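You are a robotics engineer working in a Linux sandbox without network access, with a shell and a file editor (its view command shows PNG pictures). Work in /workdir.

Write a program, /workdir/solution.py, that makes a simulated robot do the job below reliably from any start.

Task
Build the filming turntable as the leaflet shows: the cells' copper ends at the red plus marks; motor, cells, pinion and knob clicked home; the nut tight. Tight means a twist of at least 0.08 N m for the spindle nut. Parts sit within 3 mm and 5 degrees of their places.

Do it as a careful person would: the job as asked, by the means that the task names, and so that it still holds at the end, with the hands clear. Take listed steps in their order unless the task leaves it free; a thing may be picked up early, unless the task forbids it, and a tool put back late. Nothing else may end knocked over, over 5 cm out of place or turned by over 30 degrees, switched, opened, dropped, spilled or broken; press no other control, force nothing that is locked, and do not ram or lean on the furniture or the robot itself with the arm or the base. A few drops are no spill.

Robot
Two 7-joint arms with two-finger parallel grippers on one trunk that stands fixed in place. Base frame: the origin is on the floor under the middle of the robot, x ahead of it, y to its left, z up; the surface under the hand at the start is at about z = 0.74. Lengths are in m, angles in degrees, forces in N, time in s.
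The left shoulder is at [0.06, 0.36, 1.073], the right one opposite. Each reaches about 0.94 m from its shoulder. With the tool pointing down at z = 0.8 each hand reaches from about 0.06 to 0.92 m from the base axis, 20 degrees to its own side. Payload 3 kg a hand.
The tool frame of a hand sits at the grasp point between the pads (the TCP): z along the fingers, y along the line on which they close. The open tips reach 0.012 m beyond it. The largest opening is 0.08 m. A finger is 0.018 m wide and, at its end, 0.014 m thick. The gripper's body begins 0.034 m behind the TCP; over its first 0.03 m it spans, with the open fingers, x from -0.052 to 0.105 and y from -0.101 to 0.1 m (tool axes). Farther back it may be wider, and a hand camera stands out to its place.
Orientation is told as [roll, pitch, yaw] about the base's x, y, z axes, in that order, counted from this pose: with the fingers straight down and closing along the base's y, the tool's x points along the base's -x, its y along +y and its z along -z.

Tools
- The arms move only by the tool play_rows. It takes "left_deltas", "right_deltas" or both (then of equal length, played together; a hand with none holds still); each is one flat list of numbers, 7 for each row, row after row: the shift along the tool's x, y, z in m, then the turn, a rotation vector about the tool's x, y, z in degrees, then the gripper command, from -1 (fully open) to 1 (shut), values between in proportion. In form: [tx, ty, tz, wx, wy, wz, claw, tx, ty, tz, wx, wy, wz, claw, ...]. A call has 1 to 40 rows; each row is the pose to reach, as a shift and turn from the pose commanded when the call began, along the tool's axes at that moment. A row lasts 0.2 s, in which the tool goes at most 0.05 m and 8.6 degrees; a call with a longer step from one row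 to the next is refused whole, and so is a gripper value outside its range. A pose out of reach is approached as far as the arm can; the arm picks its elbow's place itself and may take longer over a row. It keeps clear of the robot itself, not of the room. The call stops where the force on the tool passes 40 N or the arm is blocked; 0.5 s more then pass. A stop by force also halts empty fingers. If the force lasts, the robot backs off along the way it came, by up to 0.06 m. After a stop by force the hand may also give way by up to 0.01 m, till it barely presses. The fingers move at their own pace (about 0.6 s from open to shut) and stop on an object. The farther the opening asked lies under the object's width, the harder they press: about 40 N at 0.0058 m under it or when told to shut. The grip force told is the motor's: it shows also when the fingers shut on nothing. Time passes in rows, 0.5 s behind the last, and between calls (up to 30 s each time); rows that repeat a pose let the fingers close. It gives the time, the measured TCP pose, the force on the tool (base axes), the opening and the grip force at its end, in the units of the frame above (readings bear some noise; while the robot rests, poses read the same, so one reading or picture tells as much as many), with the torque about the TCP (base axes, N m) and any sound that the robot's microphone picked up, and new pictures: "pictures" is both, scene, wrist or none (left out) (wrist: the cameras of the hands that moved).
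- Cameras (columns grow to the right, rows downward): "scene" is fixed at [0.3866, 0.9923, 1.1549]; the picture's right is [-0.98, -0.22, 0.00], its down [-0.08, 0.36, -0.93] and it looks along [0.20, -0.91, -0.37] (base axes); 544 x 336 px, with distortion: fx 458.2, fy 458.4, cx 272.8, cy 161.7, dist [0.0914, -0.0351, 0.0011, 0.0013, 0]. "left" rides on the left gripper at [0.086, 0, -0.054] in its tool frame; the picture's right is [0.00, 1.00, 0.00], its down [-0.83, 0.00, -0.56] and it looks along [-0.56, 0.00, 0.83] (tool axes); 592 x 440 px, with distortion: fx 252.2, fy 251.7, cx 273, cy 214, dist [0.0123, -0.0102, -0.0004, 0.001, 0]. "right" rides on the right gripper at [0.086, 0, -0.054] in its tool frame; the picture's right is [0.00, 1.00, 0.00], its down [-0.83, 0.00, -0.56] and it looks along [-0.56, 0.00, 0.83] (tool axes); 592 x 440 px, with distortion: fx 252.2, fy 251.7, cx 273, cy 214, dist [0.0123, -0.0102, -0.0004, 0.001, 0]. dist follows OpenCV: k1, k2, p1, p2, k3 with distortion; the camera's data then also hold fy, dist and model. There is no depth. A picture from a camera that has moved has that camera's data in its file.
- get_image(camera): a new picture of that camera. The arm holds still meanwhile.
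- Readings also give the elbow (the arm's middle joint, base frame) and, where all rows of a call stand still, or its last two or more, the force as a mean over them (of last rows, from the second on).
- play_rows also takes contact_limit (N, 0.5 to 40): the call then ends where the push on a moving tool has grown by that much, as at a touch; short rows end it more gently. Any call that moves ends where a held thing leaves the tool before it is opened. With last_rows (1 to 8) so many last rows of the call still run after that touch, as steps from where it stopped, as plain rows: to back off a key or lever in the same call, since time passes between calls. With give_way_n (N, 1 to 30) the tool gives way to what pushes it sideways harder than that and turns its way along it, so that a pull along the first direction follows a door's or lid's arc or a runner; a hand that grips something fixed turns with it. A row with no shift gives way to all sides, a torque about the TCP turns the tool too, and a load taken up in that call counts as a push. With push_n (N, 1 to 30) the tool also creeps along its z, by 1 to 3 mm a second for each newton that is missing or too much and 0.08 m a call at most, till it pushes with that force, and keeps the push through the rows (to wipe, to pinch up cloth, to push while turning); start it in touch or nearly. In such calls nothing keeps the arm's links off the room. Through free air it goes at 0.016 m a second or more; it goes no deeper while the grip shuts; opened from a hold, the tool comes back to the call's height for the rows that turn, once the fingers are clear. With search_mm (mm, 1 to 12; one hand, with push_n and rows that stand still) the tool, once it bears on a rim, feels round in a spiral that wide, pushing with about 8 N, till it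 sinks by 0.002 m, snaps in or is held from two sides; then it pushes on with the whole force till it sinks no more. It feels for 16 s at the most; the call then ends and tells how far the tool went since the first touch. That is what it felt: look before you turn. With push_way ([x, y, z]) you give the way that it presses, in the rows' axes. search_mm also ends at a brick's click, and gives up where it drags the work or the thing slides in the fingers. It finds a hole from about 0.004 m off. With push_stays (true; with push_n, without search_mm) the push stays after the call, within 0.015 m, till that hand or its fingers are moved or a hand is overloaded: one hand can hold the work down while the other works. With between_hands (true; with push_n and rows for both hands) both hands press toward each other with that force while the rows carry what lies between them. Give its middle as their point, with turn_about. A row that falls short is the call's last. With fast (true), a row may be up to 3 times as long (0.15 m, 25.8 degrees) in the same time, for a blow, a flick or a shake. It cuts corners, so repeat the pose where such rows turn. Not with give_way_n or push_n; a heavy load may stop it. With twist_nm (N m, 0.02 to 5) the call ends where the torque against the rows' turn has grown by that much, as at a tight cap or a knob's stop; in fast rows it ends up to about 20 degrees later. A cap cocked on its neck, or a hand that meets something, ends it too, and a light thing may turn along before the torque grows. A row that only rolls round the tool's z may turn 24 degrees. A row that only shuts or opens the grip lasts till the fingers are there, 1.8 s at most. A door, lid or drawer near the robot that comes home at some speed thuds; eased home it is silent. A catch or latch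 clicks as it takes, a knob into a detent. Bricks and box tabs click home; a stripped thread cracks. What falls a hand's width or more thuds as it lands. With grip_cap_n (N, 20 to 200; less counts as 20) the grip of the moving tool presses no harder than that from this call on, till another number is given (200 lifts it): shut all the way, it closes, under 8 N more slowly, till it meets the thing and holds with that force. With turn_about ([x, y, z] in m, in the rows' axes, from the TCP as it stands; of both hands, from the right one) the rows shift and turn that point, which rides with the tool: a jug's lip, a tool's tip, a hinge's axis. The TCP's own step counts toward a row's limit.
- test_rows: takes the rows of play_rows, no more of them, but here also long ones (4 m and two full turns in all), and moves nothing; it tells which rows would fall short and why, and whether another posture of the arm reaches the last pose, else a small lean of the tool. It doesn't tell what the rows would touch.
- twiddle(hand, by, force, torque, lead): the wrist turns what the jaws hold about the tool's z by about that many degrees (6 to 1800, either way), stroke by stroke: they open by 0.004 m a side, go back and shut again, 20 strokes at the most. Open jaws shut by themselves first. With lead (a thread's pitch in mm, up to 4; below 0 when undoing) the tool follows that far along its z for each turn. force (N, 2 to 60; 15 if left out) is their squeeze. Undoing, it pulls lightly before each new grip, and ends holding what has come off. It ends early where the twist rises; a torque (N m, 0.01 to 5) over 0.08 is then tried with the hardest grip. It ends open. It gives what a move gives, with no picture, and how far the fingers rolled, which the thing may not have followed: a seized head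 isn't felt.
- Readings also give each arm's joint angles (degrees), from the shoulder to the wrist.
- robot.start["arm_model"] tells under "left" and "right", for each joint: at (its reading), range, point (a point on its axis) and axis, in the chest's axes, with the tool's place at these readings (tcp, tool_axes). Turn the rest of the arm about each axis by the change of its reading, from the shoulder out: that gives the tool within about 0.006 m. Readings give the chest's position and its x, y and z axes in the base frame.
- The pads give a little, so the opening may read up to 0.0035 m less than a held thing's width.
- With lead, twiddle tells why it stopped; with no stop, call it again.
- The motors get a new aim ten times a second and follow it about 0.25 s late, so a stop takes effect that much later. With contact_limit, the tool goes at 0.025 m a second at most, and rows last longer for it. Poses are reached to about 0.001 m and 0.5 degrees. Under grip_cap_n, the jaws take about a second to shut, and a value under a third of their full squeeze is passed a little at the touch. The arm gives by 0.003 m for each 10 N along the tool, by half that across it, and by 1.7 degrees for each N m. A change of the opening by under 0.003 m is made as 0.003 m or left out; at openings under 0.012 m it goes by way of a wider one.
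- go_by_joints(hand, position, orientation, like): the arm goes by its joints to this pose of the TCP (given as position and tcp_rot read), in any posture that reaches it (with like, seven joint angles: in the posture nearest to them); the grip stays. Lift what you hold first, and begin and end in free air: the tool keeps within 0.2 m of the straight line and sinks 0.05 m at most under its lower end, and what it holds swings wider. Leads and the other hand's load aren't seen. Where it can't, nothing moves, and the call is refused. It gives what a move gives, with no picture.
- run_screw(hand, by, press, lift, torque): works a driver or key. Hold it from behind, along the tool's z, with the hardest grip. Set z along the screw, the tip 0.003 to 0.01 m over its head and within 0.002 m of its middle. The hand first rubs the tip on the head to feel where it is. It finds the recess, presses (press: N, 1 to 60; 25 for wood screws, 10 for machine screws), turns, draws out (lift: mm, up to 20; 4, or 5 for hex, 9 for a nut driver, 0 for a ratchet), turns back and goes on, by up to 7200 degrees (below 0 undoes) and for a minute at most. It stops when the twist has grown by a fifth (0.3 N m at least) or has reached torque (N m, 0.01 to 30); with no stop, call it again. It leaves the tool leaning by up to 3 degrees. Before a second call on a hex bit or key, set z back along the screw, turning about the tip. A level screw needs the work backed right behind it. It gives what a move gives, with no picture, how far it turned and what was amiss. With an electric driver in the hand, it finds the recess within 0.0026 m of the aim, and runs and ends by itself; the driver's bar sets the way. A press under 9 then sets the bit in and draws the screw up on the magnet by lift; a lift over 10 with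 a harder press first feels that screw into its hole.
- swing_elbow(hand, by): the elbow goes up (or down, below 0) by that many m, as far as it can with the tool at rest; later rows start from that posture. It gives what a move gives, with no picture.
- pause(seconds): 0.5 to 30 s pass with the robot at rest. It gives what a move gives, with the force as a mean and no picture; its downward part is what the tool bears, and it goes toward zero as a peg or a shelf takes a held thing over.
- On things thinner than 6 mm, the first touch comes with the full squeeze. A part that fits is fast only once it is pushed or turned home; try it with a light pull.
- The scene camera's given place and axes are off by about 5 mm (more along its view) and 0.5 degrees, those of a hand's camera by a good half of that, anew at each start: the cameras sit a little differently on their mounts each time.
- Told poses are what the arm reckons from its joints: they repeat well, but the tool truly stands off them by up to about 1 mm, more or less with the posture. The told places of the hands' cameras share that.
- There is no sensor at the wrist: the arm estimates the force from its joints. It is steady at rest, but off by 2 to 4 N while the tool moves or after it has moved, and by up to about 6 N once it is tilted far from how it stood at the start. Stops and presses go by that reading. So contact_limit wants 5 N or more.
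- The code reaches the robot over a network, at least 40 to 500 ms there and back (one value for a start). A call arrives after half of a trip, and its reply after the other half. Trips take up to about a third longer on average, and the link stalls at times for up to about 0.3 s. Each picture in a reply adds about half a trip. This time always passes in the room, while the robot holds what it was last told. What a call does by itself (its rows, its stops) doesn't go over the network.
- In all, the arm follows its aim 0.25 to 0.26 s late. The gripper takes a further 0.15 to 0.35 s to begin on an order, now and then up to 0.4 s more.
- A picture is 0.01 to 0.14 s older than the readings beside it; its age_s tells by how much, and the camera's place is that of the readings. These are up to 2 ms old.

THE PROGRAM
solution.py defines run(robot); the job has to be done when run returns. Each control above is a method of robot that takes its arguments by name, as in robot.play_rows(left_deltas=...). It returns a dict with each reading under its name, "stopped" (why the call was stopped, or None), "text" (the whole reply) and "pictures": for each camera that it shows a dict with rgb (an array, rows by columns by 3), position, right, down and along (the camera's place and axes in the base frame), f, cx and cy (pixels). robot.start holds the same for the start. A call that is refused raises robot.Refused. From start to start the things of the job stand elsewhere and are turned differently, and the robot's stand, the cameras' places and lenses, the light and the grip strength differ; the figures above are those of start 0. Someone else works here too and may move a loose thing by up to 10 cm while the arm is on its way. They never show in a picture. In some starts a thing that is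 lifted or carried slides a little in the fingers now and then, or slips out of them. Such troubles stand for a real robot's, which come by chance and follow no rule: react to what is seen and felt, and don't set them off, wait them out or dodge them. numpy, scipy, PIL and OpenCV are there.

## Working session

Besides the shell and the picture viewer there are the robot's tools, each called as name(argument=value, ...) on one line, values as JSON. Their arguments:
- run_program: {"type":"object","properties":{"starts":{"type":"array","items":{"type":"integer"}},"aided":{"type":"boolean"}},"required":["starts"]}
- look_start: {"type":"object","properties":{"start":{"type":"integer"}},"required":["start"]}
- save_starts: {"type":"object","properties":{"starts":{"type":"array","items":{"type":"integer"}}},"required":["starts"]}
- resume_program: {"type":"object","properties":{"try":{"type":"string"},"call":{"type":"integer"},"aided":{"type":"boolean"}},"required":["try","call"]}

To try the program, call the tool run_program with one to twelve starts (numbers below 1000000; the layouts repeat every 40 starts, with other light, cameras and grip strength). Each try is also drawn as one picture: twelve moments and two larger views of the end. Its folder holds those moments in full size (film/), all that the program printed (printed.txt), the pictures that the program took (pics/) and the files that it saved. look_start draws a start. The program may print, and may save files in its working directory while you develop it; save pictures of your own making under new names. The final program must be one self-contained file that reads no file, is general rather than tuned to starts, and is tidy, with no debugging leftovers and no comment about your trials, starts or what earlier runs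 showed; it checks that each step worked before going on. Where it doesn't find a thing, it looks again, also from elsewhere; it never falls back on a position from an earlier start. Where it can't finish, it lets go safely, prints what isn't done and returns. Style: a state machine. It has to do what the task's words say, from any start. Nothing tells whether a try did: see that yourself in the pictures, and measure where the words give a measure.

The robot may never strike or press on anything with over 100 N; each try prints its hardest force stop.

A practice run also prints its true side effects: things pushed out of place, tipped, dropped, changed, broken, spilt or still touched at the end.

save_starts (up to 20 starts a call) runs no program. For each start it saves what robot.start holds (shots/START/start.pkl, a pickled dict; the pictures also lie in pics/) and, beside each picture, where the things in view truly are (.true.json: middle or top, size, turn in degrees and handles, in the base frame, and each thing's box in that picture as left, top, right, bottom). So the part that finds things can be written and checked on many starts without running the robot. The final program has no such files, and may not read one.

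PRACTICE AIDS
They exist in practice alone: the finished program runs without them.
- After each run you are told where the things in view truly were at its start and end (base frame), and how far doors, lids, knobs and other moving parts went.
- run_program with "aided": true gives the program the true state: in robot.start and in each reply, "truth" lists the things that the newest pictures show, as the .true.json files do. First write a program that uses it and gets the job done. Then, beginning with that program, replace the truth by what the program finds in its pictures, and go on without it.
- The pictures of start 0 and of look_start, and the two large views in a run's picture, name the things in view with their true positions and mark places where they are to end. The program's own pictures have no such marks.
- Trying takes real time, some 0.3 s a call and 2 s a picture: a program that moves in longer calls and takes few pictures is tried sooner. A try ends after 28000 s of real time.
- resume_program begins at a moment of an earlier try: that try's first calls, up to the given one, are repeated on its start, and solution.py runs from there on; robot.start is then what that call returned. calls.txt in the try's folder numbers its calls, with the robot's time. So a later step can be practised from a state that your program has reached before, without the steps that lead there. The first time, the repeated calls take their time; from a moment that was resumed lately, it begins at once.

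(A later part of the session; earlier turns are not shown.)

```bash
cd /workdir && ls -la . src dev && wc -l src/*.py
```

```text
.:
total 68
drwxr-xr-x  9 agent agent  4096 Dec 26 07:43 .
drwxr-xr-x 22 root  root   4096 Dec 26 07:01 ..
drwxr-xr-x  2 agent agent  4096 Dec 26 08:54 dev
drwxr-xr-x  2 agent agent  4096 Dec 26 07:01 pics
drwxr-xr-x 22 agent agent  4096 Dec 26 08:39 runs
drwxr-xr-x 42 agent agent  4096 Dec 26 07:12 shots
-rw-r--r--  1 agent agent 22687 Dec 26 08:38 solution.py
drwxr-xr-x  2 agent agent  4096 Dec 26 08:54 src
drwxr-xr-x  3 agent agent  4096 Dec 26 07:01 start0
drwxr-xr-x  2 agent agent  4096 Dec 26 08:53 tmp

dev:
total 64
drwxr-xr-x 2 agent agent 4096 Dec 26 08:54 .
drwxr-xr-x 9 agent agent 4096 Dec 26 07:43 ..
-rwxr-xr-x 1 agent agent  120 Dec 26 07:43 build.sh
-rw-r--r-- 1 agent agent 1082 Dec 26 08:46 cal.py
-rw-r--r-- 1 agent agent 2386 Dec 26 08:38 collect.py
-rw-r--r-- 1 agent agent 2745 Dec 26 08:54 dims.py
-rw-r--r-- 1 agent agent 3636 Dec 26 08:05 exp.py
-rw-r--r-- 1 agent agent 2918 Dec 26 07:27 fit0.py
-rw-r--r-- 1 agent agent 1949 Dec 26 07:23 lib0.py
-rw-r--r-- 1 agent agent 2584 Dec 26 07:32 lib1.py
-rw-r--r-- 1 agent agent  688 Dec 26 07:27 meas.py
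-rw-r--r-- 1 agent agent 1169 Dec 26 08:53 parts.py
-rwxr-xr-x 1 agent agent  409 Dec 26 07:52 pr.sh
-rw-r--r-- 1 agent agent  829 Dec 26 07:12 tab.py
-rw-r--r-- 1 agent agent 1769 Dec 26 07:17 util.py
-rw-r--r-- 1 agent agent 1809 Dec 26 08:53 vis.py

src:
total 52
drwxr-xr-x 2 agent agent  4096 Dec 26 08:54 .
drwxr-xr-x 9 agent agent  4096 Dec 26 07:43 ..
-rw-r--r-- 1 agent agent 11067 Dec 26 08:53 10_geometry.py
-rw-r--r-- 1 agent agent  4027 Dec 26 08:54 20_kit.py
-rw-r--r-- 1 agent agent  9607 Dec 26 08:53 30_vision.py
-rw-r--r-- 1 agent agent  7773 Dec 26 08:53 35_find.py
-rw-r--r-- 1 agent agent  5743 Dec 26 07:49 40_arm.py
  283 src/10_geometry.py
   80 src/20_kit.py
  184 src/30_vision.py
  160 src/35_find.py
  129 src/40_arm.py
  836 total
```

```bash
cd /workdir && cat src/10_geometry.py src/20_kit.py
```

```text
"""Builds the filming turntable from the kit, in the order of its leaflet.

The hand cameras find the housing, the board and the parts by fitting solid models to the
pictures. A state machine then takes each part through: look, pick, carry, seat, check.
Lengths are in millimetres and angles in degrees; frames are 4 x 4 matrices.
"""
import copy
import itertools
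from dataclasses import dataclass, field
from functools import cached_property

import cv2
import numpy as np
from scipy.spatial.transform import Rotation

X, Y, Z = np.eye(3)
TABLE_Z = 740.0
BOARD_THICKNESS = 8.0


# ---------------------------------------------------------------------------------------------
# Frames
# ---------------------------------------------------------------------------------------------

def unit(v):
    return v / np.maximum(np.linalg.norm(v, axis=-1, keepdims=True), 1e-12)


def turn(vector):
    """Rotation matrix of a rotation vector in degrees."""
    return cv2.Rodrigues(np.radians(np.asarray(vector, float)))[0]


def turn_vector(rotation):
    return Rotation.from_matrix(rotation).as_rotvec(degrees=True)


def angle_between(a, b):
    return float(np.degrees(np.arccos(np.clip(unit(a) @ unit(b), -1, 1))))


def swing(a, b):
    """The shortest rotation that takes direction a to direction b."""
    axis = np.cross(a, b)
    if np.linalg.norm(axis) < 1e-9:
        axis = np.cross(a, X if abs(unit(a)[0]) < 0.9 else Y)
    return turn(unit(axis) * angle_between(a, b))


def frame(place=(0, 0, 0), rotation=None):
    result = np.eye(4)
    result[:3, 3] = place
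    if rotation is not None:
        result[:3, :3] = rotation
    return result


def level_frame(x, y, z, yaw=0.0):
    return frame((x, y, z), turn(Z * yaw))


def axis_frame(place, axis):
    """A frame for a round thing: its z is the given axis."""
    return frame(place, swing(Z, axis))


def inverse(pose):
    return frame(-pose[:3, :3].T @ pose[:3, 3], pose[:3, :3].T)


def carry(pose, points):
    return np.asarray(points, float) @ pose[:3, :3].T + pose[:3, 3]


def shifted(pose, shift):
    return frame(pose[:3, 3] + shift, pose[:3, :3])


def nudged(pose, change):
    """The pose shifted along its own axes by change[:3] and turned about them by change[3:]."""
    return pose @ frame(change[:3], turn(change[3:6]))


def lattice(step, *halves):
    """Points a step apart that fill a box of these half widths."""
    lines = [step * np.arange(-round(half / step), round(half / step) + 1) for half in halves]
    return np.array(list(itertools.product(*lines)), float)


def heading(vector):
    return float(np.degrees(np.arctan2(vector[1], vector[0])))


def wrap(angle, middle=0.0):
    return (angle - middle + 180) % 360 - 180 + middle


def ramp(value, low, high):
    """0 at low, 1 at high, and linear in between."""
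    return np.clip((value - low) / (high - low), 0, 1)


# ---------------------------------------------------------------------------------------------
# Solids, and what a camera sees of them
# ---------------------------------------------------------------------------------------------

SKIN = 0.15
CORNERS = np.array(list(itertools.product((-1, 1), repeat=3)))


def midpoints(half, spacing):
    count = max(1, int(round(2 * half / spacing)))
    return (np.arange(count) + 0.5) * 2 * half / count - half, 2 * half / count


def slab(origin, rays, half):
    rays = np.where(np.abs(rays) < 1e-9, 1e-9, rays)
    a, b = (-half - origin) / rays, (half - origin) / rays
    return np.minimum(a, b), np.maximum(a, b)


class Round:
    """A cylinder or tube along z, with the paint of its side and of its ends."""

    def __init__(self, radius, low, high, side='grey', ends=None, bore=0.0, at=(0, 0)):
        self.pose = frame((*at, (low + high) / 2))
        self.radius, self.bore = radius, bore
        self.half = np.array([radius, radius, (high - low) / 2])
        self.side, self.ends = side, ends or side

    @staticmethod
    def ring(radius, spacing):
        count = max(10, int(2 * np.pi * radius / spacing))
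        angle = 2 * np.pi * (np.arange(count) + 0.5) / count
        return np.column_stack([np.cos(angle), np.sin(angle), 0 * angle]), 2 * np.pi * radius / count

    def creases(self, spacing):
        """Points on the sharp edges, and the piece of edge that each stands for."""
        for radius in filter(None, (self.radius, self.bore)):
            out, step = self.ring(radius, spacing)
            for sign in (-1, 1):
                yield out * radius + Z * sign * self.half, np.cross(Z, out) * step

    def outline(self, eye, spacing):
        """The same for the two lines along which the side turns away from the eye."""
        far = np.hypot(eye[0], eye[1])
        if far > self.radius and self.half[2] > 0.5:
            heights, step = midpoints(self.half[2], spacing)
            for sign in (-1, 1):
                angle = np.arctan2(eye[1], eye[0]) + sign * np.arccos(self.radius / far)
                foot = self.radius * np.array([np.cos(angle), np.sin(angle), 0])
                yield foot + heights[:, None] * Z, np.tile(Z * step, (len(heights), 1))

    def faces(self, spacing):
        """Points on the surface, the area vector of each, and their paint."""
        heights, rise = midpoints(self.half[2], spacing)
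        for radius, sign, paint in ((self.radius, 1, self.side), (self.bore, -1, 'black')):
            out, step = self.ring(radius, spacing)
            for z in heights if radius else ():
                yield out * radius + Z * z, sign * out * step * rise, paint
        radii, width = midpoints((self.radius - self.bore) / 2, spacing)
        for radius in radii + (self.radius + self.bore) / 2:
            out, step = self.ring(radius, spacing)
            for sign in (-1, 1):
                yield out * radius + Z * sign * self.half, 0 * out + Z * sign * step * width, self.ends

    def hit(self, origin, rays):
        """How far each ray goes till it meets the solid."""
        a = np.maximum(rays[:, 0] ** 2 + rays[:, 1] ** 2, 1e-12)
        b, c = rays[:, :2] @ origin[:2], origin[:2] @ origin[:2]

        def crossing(radius):
            root = b * b - a * (c - radius * radius)
            width = np.sqrt(np.maximum(root, 0))
            return np.where(root > 0, (-b - width) / a, np.inf), (-b + width) / a

        near, far = slab(origin[2], rays[:, 2], max(self.half[2] - SKIN, 0.01))
        enter, leave = crossing(self.radius - SKIN)
        near, far = np.maximum(near, enter), np.minimum(far, leave)
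        if self.bore:
            enter, leave = crossing(self.bore + SKIN)
            near = np.where((near > enter) & (near < leave), leave, near)
        return np.where((near < far) & (near > 0), near, np.inf)


class Block:
    """A box, given by its extent along x, y and z in a frame."""

    def __init__(self, xs, ys, zs, paint='grey', within=None):
        extent = np.array([xs, ys, zs], float)
        self.pose = (np.eye(4) if within is None else within) @ frame(extent.mean(axis=1))
        self.half, self.paint = np.abs(extent[:, 1] - extent[:, 0]) / 2, paint

    def creases(self, spacing):
        for k, axis in enumerate((X, Y, Z)):
            places, step = midpoints(self.half[k], spacing)
            for corner in CORNERS[CORNERS[:, k] > 0] * self.half * (1 - axis):
                yield corner + places[:, None] * axis, np.tile(axis * step, (len(places), 1))

    def outline(self, eye, spacing):
        return ()

    def faces(self, spacing):
        for k, axis in enumerate((X, Y, Z)):
            us, du = midpoints(self.half[k - 1], spacing)
            vs, dv = midpoints(self.half[k - 2], spacing)
            grid = np.zeros((len(us) * len(vs), 3))
            grid[:, k - 1], grid[:, k - 2] = np.repeat(us, len(vs)), np.tile(vs, len(us))
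            for sign in (-1, 1):
                yield grid + sign * self.half * axis, 0 * grid + sign * axis * du * dv, self.paint

    def hit(self, origin, rays):
        near, far = slab(origin, rays, np.maximum(self.half - SKIN, 0.01))
        near, far = np.maximum.reduce(near.T.copy()), np.minimum.reduce(far.T.copy())
        return np.where((near < far) & (near > 0), near, np.inf)


class Shape:
    """A rigid thing made of cylinders and boxes; spacing and patch set how finely it is sampled."""

    def __init__(self, solids, spacing=1.5, patch=2.5):
        self.solids, self.spacing, self.patch = solids, spacing, patch
        self.inward = [inverse(solid.pose) for solid in solids]

    def at(self, pose):
        """Its solids, moved to a pose."""
        solids = [copy.copy(solid) for solid in self.solids]
        for solid in solids:
            solid.pose = pose @ solid.pose
        return solids

    @staticmethod
    def gather(items):
        moved = [(carry(s.pose, p), v @ s.pose[:3, :3].T) for s, (p, v) in items]
        return tuple(np.concatenate([m[k] for m in moved] + [np.empty((0, 3))]) for k in (0, 1))

    @cached_property
    def creases(self):
        return self.gather((s, c) for s in self.solids for c in s.creases(self.spacing))

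    @cached_property
    def faces(self):
        faces = [(s, f) for s in self.solids for f in s.faces(self.patch)]
        paints = np.concatenate([[list(PAINTS).index(f[2])] * len(f[0]) for _, f in faces])
        return *self.gather((s, f[:2]) for s, f in faces), paints

    @cached_property
    def cloud(self):
        return np.vstack([self.creases[0], self.faces[0]])

    def depth(self, eye, rays):
        """How far each ray from the eye goes till it meets the shape."""
        first = np.full(len(rays), np.inf)
        for solid, inward in zip(self.solids, self.inward):
            middle = solid.pose[:3, 3] - eye
            near = np.flatnonzero((rays @ middle) ** 2 > middle @ middle - solid.half @ solid.half)
            if len(near):
                met = solid.hit(carry(inward, eye), rays[near] @ inward[:3, :3].T)
                first[near] = np.minimum(first[near], met)
        return first

    def hides(self, eye, points):
        """Which of the points the shape covers, as seen from the eye."""
        reach = np.linalg.norm(points - eye, axis=1)
        return self.depth(eye, (points - eye) / reach[:, None]) < reach - 0.1

    def edges(self, eye):
        """The edges that the eye sees: points, and the piece of edge at each."""
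        outline = self.gather((solid, line) for solid, inward in zip(self.solids, self.inward)
                              for line in solid.outline(carry(inward, eye), self.spacing))
        points, pieces = (np.vstack(pair) for pair in zip(self.creases, outline))
        seen = ~self.hides(eye, points)
        return points[seen], pieces[seen]

    def surface(self, eye):
        """The surface that the eye sees: points, the area that each shows, and their paint."""
        spots, areas, paints = self.faces
        shown = np.sum(areas * unit(eye - spots), axis=1)
        seen = np.flatnonzero(shown > 0)
        seen = seen[~self.hides(eye, spots[seen])]
        return spots[seen], shown[seen], paints[seen]


# ---------------------------------------------------------------------------------------------
# The kit and the hand
# ---------------------------------------------------------------------------------------------

def cradle(x, y, floor):
    """Two U-shaped saddles for a cell that lies along y."""
    for dy in (-18, 18):
        ys = (y + dy - 3, y + dy + 3)
        yield Block((x - 7.6, x + 7.6), ys, (floor, floor + 4))
        for sign in (-1, 1):
            yield Block((x + sign * 7.6, x + sign * 10.6), ys, (floor, floor + 11))


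def fork(within, floor, top):
    """Two slotted plates for a roller whose axle lies along y."""
    for sign in (-1, 1):
        ys = (sign * 5.9, sign * 8.9)
        yield Block((-2.5, 2.5), ys, (floor, top - 7), within=within)
        for side in (-1, 1):
            yield Block((side * 2.5, side * 6.6), ys, (floor, top), within=within)


FORKS = [level_frame(0, 0, 0, yaw) @ frame((0, 70, 0)) for yaw in (-120, 120, 0)]
PLUS_MARKS = [(45, -19), (-45, -19)]
POST = (19.3, -39.5)

HOUSING = Shape(
    [Round(90, 2, 34, bore=86), Round(86, 2, 6),
     Round(8, 6, 24), Round(4, 24, 65),
     Round(16.8, 6, 12, bore=14.4, at=(0, -52)),
     Round(5, 6, 24, at=POST), Round(2, 24, 37, at=POST),
     Block((-126, -88), (-21, 21), (0, 21.6)), Round(3, 22, 30, at=(-108, 0))]
    + [s for x in (45, -45) for s in cradle(x, 18, 6)]
    + [Block((x - 5, x + 5), ys, (6, 23)) for x in (45, -45) for ys in ((-10.5, -7), (43, 46.5))]
    + [s for place in FORKS for s in fork(place, 6, 35)]
    + [Block((x - a, x + a), (y - b, y + b), (6, 6.3), 'red')
       for x, y in PLUS_MARKS for a, b in ((4, 0.8), (0.8, 4))],
    spacing=2.5, patch=6)

RIM = Shape(HOUSING.solids[:2], spacing=4, patch=15)

SLAB = Shape([Block((-165, 165), (-400, 400), (-BOARD_THICKNESS, 0), 'board')], spacing=5, patch=40)
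HOLDERS = Shape(
    [s for x in (-60, -110) for s in cradle(x, 165, 0)]
    + [s for x in (-5, 45, 95) for s in fork(frame((x, 165, 0)), 0, 19)]
    + [Block((-35, 65), (y - 3, y + 3), (0, 7)) for y in (245, 345)]
    + [Round(12, 0, 7, at=(-25, -225)), Round(3.5, 7, 11, at=(-25, -225)),
       Round(6, 0, 7, at=(-100, -215)), Round(1.5, 7, 11, at=(-100, -215)),
       Round(5, 0, 7, at=(-35, -150)), Round(1.5, 7, 11, at=(-35, -150))],
    spacing=2, patch=4)
LEAFLET = Shape([Block((-2, 2), (-210, 210), (0, 326), within=frame(rotation=turn(Y * 36)))],
                spacing=6, patch=12)

MOTOR = Shape([Round(13.7, -13, -5.5), Round(13.7, -5.5, 0.5, 'blue'), Round(13.7, 0.5, 3.8),
               Round(4.3, 3.8, 5, 'brass'), Round(2, 5, 13)])
CELL = Shape([Round(7.1, -24, 11, 'green'), Round(7.1, 11, 24, 'copper', 'green')])
PINION = Shape([Round(9, -4.5, 4.5, 'brass', bore=2.3)], patch=2)
SMALL_GEAR = Shape([Round(14.3, -6, 0, 'red', bore=2.3), Round(6, 0, 6, 'red', bore=2.3)])
LARGE_GEAR = Shape([Round(30.2, -7, -1, 'blue', bore=4.4), Round(12, -1, 7, 'blue', bore=4.4)],
                   spacing=2, patch=4)
ROLLER = Shape([Round(8, -5, 5, 'orange'), Round(2, -11, -5), Round(2, 5, 11)], spacing=1.2, patch=2)
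KNOB = Shape([Round(11, -8, 7.5, 'black'), Round(8, 7.5, 8)])
PLATTER = Shape([Round(92, -8, -4, 'black', bore=4.4), Round(17, -4, 8, bore=4.4)], spacing=3, patch=8)
NUT = Shape([Round(13, -6.5, 6.5, bore=4.3)])
PLINTH = Shape([Round(28, -16, 16)], spacing=2.5, patch=5)

FINGER_TIP = 12.0
HAND_BODY = Shape([Block((-20, 20), (-101, 101), (-60, -34)), Block((-30, 30), (-103, 103), (-110, -60)),
                   Block((-53, -30), (-18, 18), (-85, -45)), Block((73, 111), (-16, 16), (-84, -46))],
                  spacing=5, patch=12)
FINGER = Shape([Block((-9, 9), (0, 14.5), (-7, FINGER_TIP)), Block((-9.5, 9.5), (8, 20), (-15, -7)),
                Block((-10.5, 10.5), (10, 26.5), (-34, -15))], spacing=2, patch=4)


def hand_solids(opening):
    """The hand in the tool's frame."""
    return HAND_BODY.solids + [solid for yaw in (0, 180) for solid in
                               FINGER.at(level_frame(0, 0, 0, yaw) @ frame(Y * opening / 2))]
```

```bash
cd /workdir && cat src/30_vision.py src/35_find.py
```

```text
# ---------------------------------------------------------------------------------------------
# Pictures
# ---------------------------------------------------------------------------------------------

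# Middle and spread of each paint in (log red/green, log blue/green, log brightness).
PAINTS = {
    'board': ((-0.28, 0.20, -0.55), (0.08, 0.06, 0.6)),
    'table': ((0.19, -0.23, -0.4), (0.06, 0.06, 0.6)),
    'grey': ((0.0, 0.0, -0.4), (0.08, 0.08, 0.6)),
    'black': ((0.0, 0.03, -1.6), (0.12, 0.12, 0.4)),
    'red': ((1.1, 0.0, -0.9), (0.3, 0.15, 0.6)),
    'blue': ((-0.6, 0.75, -0.7), (0.25, 0.2, 0.6)),
    'green': ((-0.7, -0.5, -1.0), (0.25, 0.2, 0.6)),
    'brass': ((0.25, -1.0, -0.9), (0.15, 0.35, 0.6)),
    'copper': ((0.55, -0.7, -0.8), (0.15, 0.25, 0.6)),
    'orange': ((0.75, -0.75, -0.8), (0.2, 0.25, 0.6)),
}
EDGE_WAYS = 8


def sample(image, pixels):
    pixels = pixels.astype(np.float32)
    return cv2.remap(image, pixels[..., 0], pixels[..., 1], cv2.INTER_LINEAR)


class Lens:
    """What is learnt about a hand camera: how it sits off its told place, and its white."""

    def __init__(self):
        self.error = np.zeros(6)
        self.white = np.full(3, 200.0)


class View:
    """A picture from a hand camera, freed of distortion."""

    def __init__(self, picture, lens, tool, opening):
        self.lens, self.tool, self.opening = lens, tool, opening
        axes = np.column_stack([picture[name] for name in ('right', 'down', 'along')])
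        self.told = frame(1000 * np.array(picture['position']), Rotation.from_matrix(axes).as_matrix())
        self.focal = np.array([picture['f'], picture.get('fy', picture['f'])])
        self.centre = np.array([picture['cx'], picture['cy']], float)
        self.size = picture['rgb'].shape[1::-1]
        matrix = np.diag([*self.focal, 1])
        matrix[:2, 2] = self.centre
        maps = cv2.initUndistortRectifyMap(matrix, np.array(picture.get('dist', [0.0] * 5), float),
                                           None, matrix, self.size, cv2.CV_32FC1)
        self.image = cv2.remap(picture['rgb'].astype(np.float32), *maps, cv2.INTER_CUBIC,
                               borderMode=cv2.BORDER_REPLICATE).clip(0, 255)
        self.renew()

    def renew(self):
        """Takes over what is now known about the lens."""
        self.pose = nudged(self.told, self.lens.error)
        self.eye = self.pose[:3, 3]
        for name in ('clear', 'likeness', 'layers'):
            self.__dict__.pop(name, None)

    def flatten(self, points):
        """Pixels of points that are given in the camera's frame."""
        return points[..., :2] / np.maximum(points[..., 2:], 1) * self.focal + self.centre

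    def pixels(self, points):
        return self.flatten(carry(inverse(self.pose), points))

    def index(self, pixels):
        return (np.clip(pixels[..., 1] + 0.5, 0, self.size[1] - 1).astype(int),
                np.clip(pixels[..., 0] + 0.5, 0, self.size[0] - 1).astype(int))

    @cached_property
    def clear(self):
        """1 at the pixels that the hand leaves free."""
        rows, columns = np.mgrid[1:self.size[1]:3, 1:self.size[0]:3]
        flat = (np.column_stack([columns.ravel(), rows.ravel()]) - self.centre) / self.focal
        camera = inverse(self.tool) @ self.pose
        rays = np.column_stack([flat, np.ones(len(flat))]) @ camera[:3, :3].T
        free = np.isinf(Shape(hand_solids(self.opening)).depth(camera[:3, 3], rays))
        free = cv2.resize(free.reshape(rows.shape).astype(np.uint8), self.size)
        return cv2.erode(free, np.ones((5, 5)), borderValue=0).astype(np.float32)

    def colours(self):
        logs = np.log(cv2.GaussianBlur(self.image, (0, 0), 0.7) / self.lens.white + 0.05)
        return np.dstack([logs[..., 0] - logs[..., 1], logs[..., 2] - logs[..., 1], logs.mean(axis=2)])

    @cached_property
    def likeness(self):
        """For each paint and pixel: from -1 where it is surely something else to 1 where it is that."""
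        colour = self.colours().transpose(2, 0, 1).astype(np.float32)
        chance = np.array([(1 + sum(((c - m) / s) ** 2 for c, m, s in zip(colour, *paint)) / 4) ** -3
                           for paint in PAINTS.values()])
        ground = chance[0] + chance[1]
        rival = np.array([chance[1], chance[0]] + [ground] * (len(chance) - 2)) + 0.02
        return (chance - rival) / (chance + rival)

    @cached_property
    def layers(self):
        """How well, in percent, each pixel suits an edge of each direction and each paint."""
        logs = np.log(cv2.GaussianBlur(self.image, (0, 0), 0.8) + 25)
        dx, dy = (cv2.Sobel(logs, cv2.CV_32F, k, 1 - k, scale=1 / 8) for k in (1, 0))
        xx, xy, yy = ((a * b).mean(axis=2) for a, b in ((dx, dx), (dx, dy), (dy, dy)))
        strongest = cv2.dilate(xx + yy, np.ones((5, 5))) + 0.02 ** 2
        edges = [cv2.GaussianBlur(((yy - xx) * np.cos(a) - 2 * xy * np.sin(a)) / strongest, (0, 0), 0.7)
                 for a in np.arange(EDGE_WAYS, dtype=np.float32) * 2 * np.pi / EDGE_WAYS]
        edges = np.clip(edges, 0, 0.8) * 1.6 - 0.3
        return (np.concatenate([edges, self.likeness]) * (100 * self.clear)).astype(np.int8)

    def agreement(self, shape, pose, shifts, cover=None):
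        """The evidence for the shape at the pose moved by each shift, and the most it could be."""
        eye = carry(inverse(pose), self.eye)
        local = inverse(self.pose) @ pose
        points, pieces = shape.edges(eye)
        spots, areas, paints = shape.surface(eye)
        along = self.flatten(carry(local, points + pieces)) - self.flatten(carry(local, points))
        way = np.rint(np.arctan2(along[:, 1], along[:, 0]) / np.pi * EDGE_WAYS).astype(int) % EDGE_WAYS
        lengths = np.linalg.norm(np.cross(pieces, unit(points - eye)), axis=1)
        points = np.vstack([points, spots])
        weights = np.r_[lengths, PAINT_WEIGHT * areas]
        if cover is not None:
            weights *= ~cover.hides(self.eye, carry(pose, points))
        points = carry(local, points)
        x, y, z = np.float32(points.T)[:, None] + np.float32(self.pose[:3, :3].T @ shifts.T)[:, :, None]
        columns, rows = ((along / z * float(focal) + float(centre + 0.5)).clip(0, size - 1).astype(np.int32)
                         for along, focal, centre, size in zip((x, y), self.focal, self.centre, self.size))
        cells = (np.int32(np.r_[way, EDGE_WAYS + paints]) * self.size[1] + rows) * self.size[0] + columns
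        most = weights @ self.clear[self.index(self.flatten(points))]
        return self.layers.take(cells) @ np.float32(weights / 100), most

    def find_edges(self, shape, pose, reach, cover=None):
        """Where the picture has the shape's edges: model points, pixels, normals and weights."""
        points, pieces = shape.edges(carry(inverse(pose), self.eye))
        pixels = self.pixels(carry(pose, points))
        along = self.pixels(carry(pose, points + 0.1 * pieces)) - pixels
        weights = np.minimum(10 * np.linalg.norm(along, axis=1), 4) * self.clear[self.index(pixels)]
        if cover is not None:
            weights *= ~cover.hides(self.eye, carry(pose, points))
        along = unit(along)
        normals = along[:, ::-1] * (-1, 1)
        steps = np.arange(-2 * np.ceil(reach) - 3, 2 * np.ceil(reach) + 4) / 2
        line = pixels[:, None] + steps[:, None] * normals[:, None]
        profile = sum(sample(self.image, line + k * along[:, None]) for k in (-1.2, 0, 1.2)) / 3
        slope = np.linalg.norm(profile[:, 4:] + profile[:, 3:-1] - profile[:, 1:-3] - profile[:, :-4], axis=2)
        before, here, after, steps = slope[:, :-2], slope[:, 1:-1], slope[:, 2:], steps[3:-3]
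        merit = (here > before) * (here >= after) * np.sqrt(here) * np.exp(-(steps / reach) ** 2)
        best = np.arange(len(points)), merit.argmax(axis=1)
        bend = np.maximum(2 * here[best] - before[best] - after[best], 1e-6)
        offsets = steps[best[1]] + np.clip((after[best] - before[best]) / bend / 4, -0.25, 0.25)
        weights *= (merit[best] > 0) * ramp(here[best], 10, 50)
        return points, pixels + offsets[:, None] * normals, normals, weights


PAINT_WEIGHT = 0.2


def fit(shape, views, place, doubt, reaches=(3, 2, 1.5, 1.5), cover=None, start=None):
    """The parameters for which the shape's edges lie best on those of the pictures.

    place(parameters, view) is the shape's pose, and doubt tells how far from 0 each may well be.
    """
    doubt = np.array(doubt, float)
    parameters = np.zeros(len(doubt)) if start is None else np.array(start, float)
    for reach in reaches:
        found = [view.find_edges(shape, place(parameters, view), reach, cover) for view in views]
        weights = np.concatenate([edge[3] for edge in found])

        def misses(trial):
            return np.concatenate([
                np.sum((view.pixels(carry(place(trial, view), points)) - pixels) * normals, axis=1)
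                for view, (points, pixels, normals, _) in zip(views, found)])

        miss = misses(parameters)
        slopes = np.column_stack([(misses(parameters + 0.01 * way) - miss) / 0.01
                                  for way in np.eye(len(doubt))])
        step = np.zeros(len(doubt))
        for _ in range(5):
            trust = weights / (1 + ((miss + slopes @ step) / (0.35 * reach)) ** 2) ** 2 / EDGE_VARIANCE
            step = -np.linalg.solve(slopes.T @ (trust[:, None] * slopes) + np.diag(doubt ** -2),
                                    slopes.T @ (trust * miss) + parameters / doubt ** 2)
        parameters = parameters + step
    return parameters


EDGE_VARIANCE = 3.0


# ---------------------------------------------------------------------------------------------
# Finding things in pictures
# ---------------------------------------------------------------------------------------------

BOARD_Z = TABLE_Z + BOARD_THICKNESS
CELL_SIZE = 2.0
PLAN = np.stack(np.meshgrid(np.arange(240, 1020, CELL_SIZE), np.arange(-700, 720, CELL_SIZE),
                            indexing='ij'), axis=-1)


def balance_white(views):
    """Sets the white of the views' lens so that board and table have their known colours."""
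    for _ in range(3):
        colours = np.vstack([view.colours()[view.clear > 0][::7] for view in views])
        known = np.array([PAINTS[name][0] for name in ('board', 'table')])
        casts = [np.median(colours[np.linalg.norm(colours[:, :2] - paint[:2], axis=1) < 0.2] - paint, axis=0)
                 for paint in known]
        red, blue, light = np.nan_to_num(np.mean(casts, axis=0))
        views[0].lens.white = views[0].lens.white * np.exp(np.array([red, 0, blue]) + light)
    for view in views:
        view.renew()


def from_above(views, layer, z):
    """The mean of a layer of the views on a level plane, and where any of them sees it."""
    points = np.dstack([PLAN, np.full(PLAN.shape[:2], z)])
    total, weight = 0.0, 1e-9
    for view in views:
        pixels = view.pixels(points)
        share = sample(view.clear, pixels) * unit(view.eye - points)[..., 2] ** 4
        total, weight = total + share * sample(layer(view), pixels), weight + share
    return (total / weight).astype(np.float32), weight > 0.02


def disc_mean(plan, radius):
    offsets = np.arange(-int(radius / CELL_SIZE), int(radius / CELL_SIZE) + 1) * CELL_SIZE
    disc = (np.hypot(*np.meshgrid(offsets, offsets)) <= radius).astype(np.float32)
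    return cv2.filter2D(plan, -1, disc / disc.sum())


def peaks(plan, count, apart, least):
    """The places of the highest peaks of a plan."""
    plan = plan.copy()
    for _ in range(count):
        cell = np.unravel_index(plan.argmax(), plan.shape)
        if plan[cell] < least:
            return
        yield PLAN[cell]
        plan[np.linalg.norm(PLAN - PLAN[cell], axis=2) < apart] = -np.inf


def match(shape, views, poses, shifts, cover=None):
    """For each pose, the best of its shifts: (evidence, quality, pose), the best first."""
    found = []
    for pose in poses:
        evidence, most = map(sum, zip(*(view.agreement(shape, pose, shifts, cover) for view in views)))
        best = evidence.argmax()
        found.append((evidence[best], evidence[best] / max(most, 1), shifted(pose, shifts[best])))
    return sorted(found, key=lambda item: -item[0])


def best_views(views, point, count, radius=20.0):
    """Those of the views that show the surroundings of a point, the nearest and steepest first."""
    around = point + lattice(radius / 1.4, radius / 1.4, radius / 1.4, 0)
    worth = [view.clear[view.index(view.pixels(around))].mean() ** 3
             * unit(view.eye - point)[2] / np.linalg.norm(view.eye - point) for view in views]
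    return [views[k] for k in np.argsort(worth)[::-1][:count] if worth[k] > 0.15 * max(worth)]


def spot_housing(views):
    """The housing's pose to within a few millimetres, or None."""
    grey, black = (list(PAINTS).index(name) for name in ('grey', 'black'))
    white, _ = from_above(views, lambda view: np.minimum(view.likeness[grey], view.colours()[..., 2] + 1)
                          .astype(np.float32), BOARD_Z + 25)
    found = []
    for x, y in peaks(2 * disc_mean(white, 88) - 1.8 * disc_mean(white, 120), 3, 100, 0.2):
        near = best_views(views, np.array([x, y, BOARD_Z]), 1, 80)
        middle = match(RIM, near, [frame((x, y, BOARD_Z))], lattice(2, 24, 24, 8))[0][2]
        found += match(HOUSING, near, [middle @ level_frame(0, 0, 0, yaw) for yaw in range(0, 360, 3)],
                       lattice(1.5, 1.5, 1.5, 0))[:1]
    _, quality, pose = max(found, key=lambda item: item[0], default=(0, 0, None))
    return pose if quality > 0.2 else None


def calibrate(views, housing):
    """Finds how the views' camera sits on its mount; gives the housing's pose as it then shows."""
    lens = views[0].lens
    equations, offsets = [np.diag([0, 0, 1, 0.1, 0.1, 0.1])], [np.zeros(6)]
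    housing = shifted(housing, Z * (BOARD_Z - housing[2, 3]))
    for view in views:
        seen = match(RIM, [view], [housing], lattice(2, 18, 18, 12))[0][2]
        equations.append(np.hstack([np.eye(3), -view.pose[:3, :3]]))
        offsets.append(seen[:3, 3] - housing[:3, 3])
    rough = np.linalg.lstsq(np.vstack(equations), np.concatenate(offsets), rcond=None)[0]
    housing, lens.error = shifted(housing, rough[:3] * (1, 1, 0)), lens.error + np.r_[rough[3:], 0, 0, 0]
    for view in views:
        view.renew()
    housing = match(HOUSING, views, [housing @ level_frame(0, 0, 0, yaw) for yaw in range(-4, 5)],
                    lattice(1, 0, 0, 0))[0][2]

    def placed(values):
        return housing @ level_frame(*values[6:10])

    def apparent(values, view):
        wobble = values[10 + 3 * views.index(view):][:3]
        camera = shifted(nudged(view.told, lens.error + values[:6]), wobble)
        return view.pose @ inverse(camera) @ placed(values)

    values = fit(HOUSING, views, apparent, [5, 5, 5, 0.5, 0.5, 0.5, 9, 9, 0.5, 3] + [0.3] * 3 * len(views),
                 reaches=(4, 3, 2, 2, 1.5, 1.5))
    lens.error = lens.error + values[:6]
    for view in views:
        view.renew()
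    calibrate.values = values
    return placed(values)


def spot_board(views, housing):
    """The board's pose. Its cradles and forks tell which end is which."""
    blue, _ = from_above(views, lambda view: view.likeness[0], BOARD_Z)
    solid = cv2.morphologyEx((blue > 0).astype(np.uint8), cv2.MORPH_OPEN, np.ones((7, 7)))
    near = np.linalg.norm(PLAN - housing[:2, 3], axis=2) < 650
    (x, y), (length, width), yaw = cv2.minAreaRect(PLAN[(solid > 0) & near].astype(np.float32))
    yaw += 90 * (length > width)
    rough = match(HOLDERS, views, [level_frame(x, y, BOARD_Z, yaw + extra) for extra in (-1, 0, 1, 179, 180, 181)],
                  lattice(2, 16, 16, 0))[0][2]
    values = fit(HOLDERS, views, lambda v, view: rough @ level_frame(v[0], v[1], 0, v[2]), [5, 5, 2])
    return rough @ level_frame(values[0], values[1], 0, values[2])


def directions(apart, most=180):
    """Directions about so many degrees apart, up to an angle from z."""
    for tilt in np.arange(0, most + 1, apart):
        count = max(1, round(360 * np.sin(np.radians(tilt)) / apart))
        for yaw in np.arange(count) * 360 / count:
            yield turn(Z * yaw) @ turn(Y * tilt) @ Z


def rate(shape, views, pose, cover=None):
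    return match(shape, views, [pose], np.zeros((1, 3)), cover)[0]


def polish(shape, views, pose, doubt=(3, 3, 3, 10, 10), cover=None):
    """The pose of a round thing, fitted to its edges."""
    return nudged(pose, np.r_[fit(shape, views, lambda v, _: nudged(pose, np.r_[v, 0]), doubt, cover=cover), 0])


def find_pose(shape, views, centre, spread=6, tries=5, cover=None):
    """The best pose of a round thing near a place, however it lies: (evidence, quality, pose)."""
    rough = match(shape, views, [axis_frame(centre, axis) for axis in directions(22.5)],
                  lattice(spread / 3, spread, spread, spread), cover)
    found = []
    for _, _, pose in rough[:tries]:
        for lean, step in ((10, spread / 6), (5, 0.5)):
            leans = [pose @ axis_frame(0, axis) for axis in directions(lean, lean)]
            pose = match(shape, views, leans, lattice(step, 2 * step, 2 * step, 2 * step), cover)[0][2]
        found.append(rate(shape, views, polish(shape, views, pose, cover=cover), cover))
    return max(found, key=lambda item: item[0])
```

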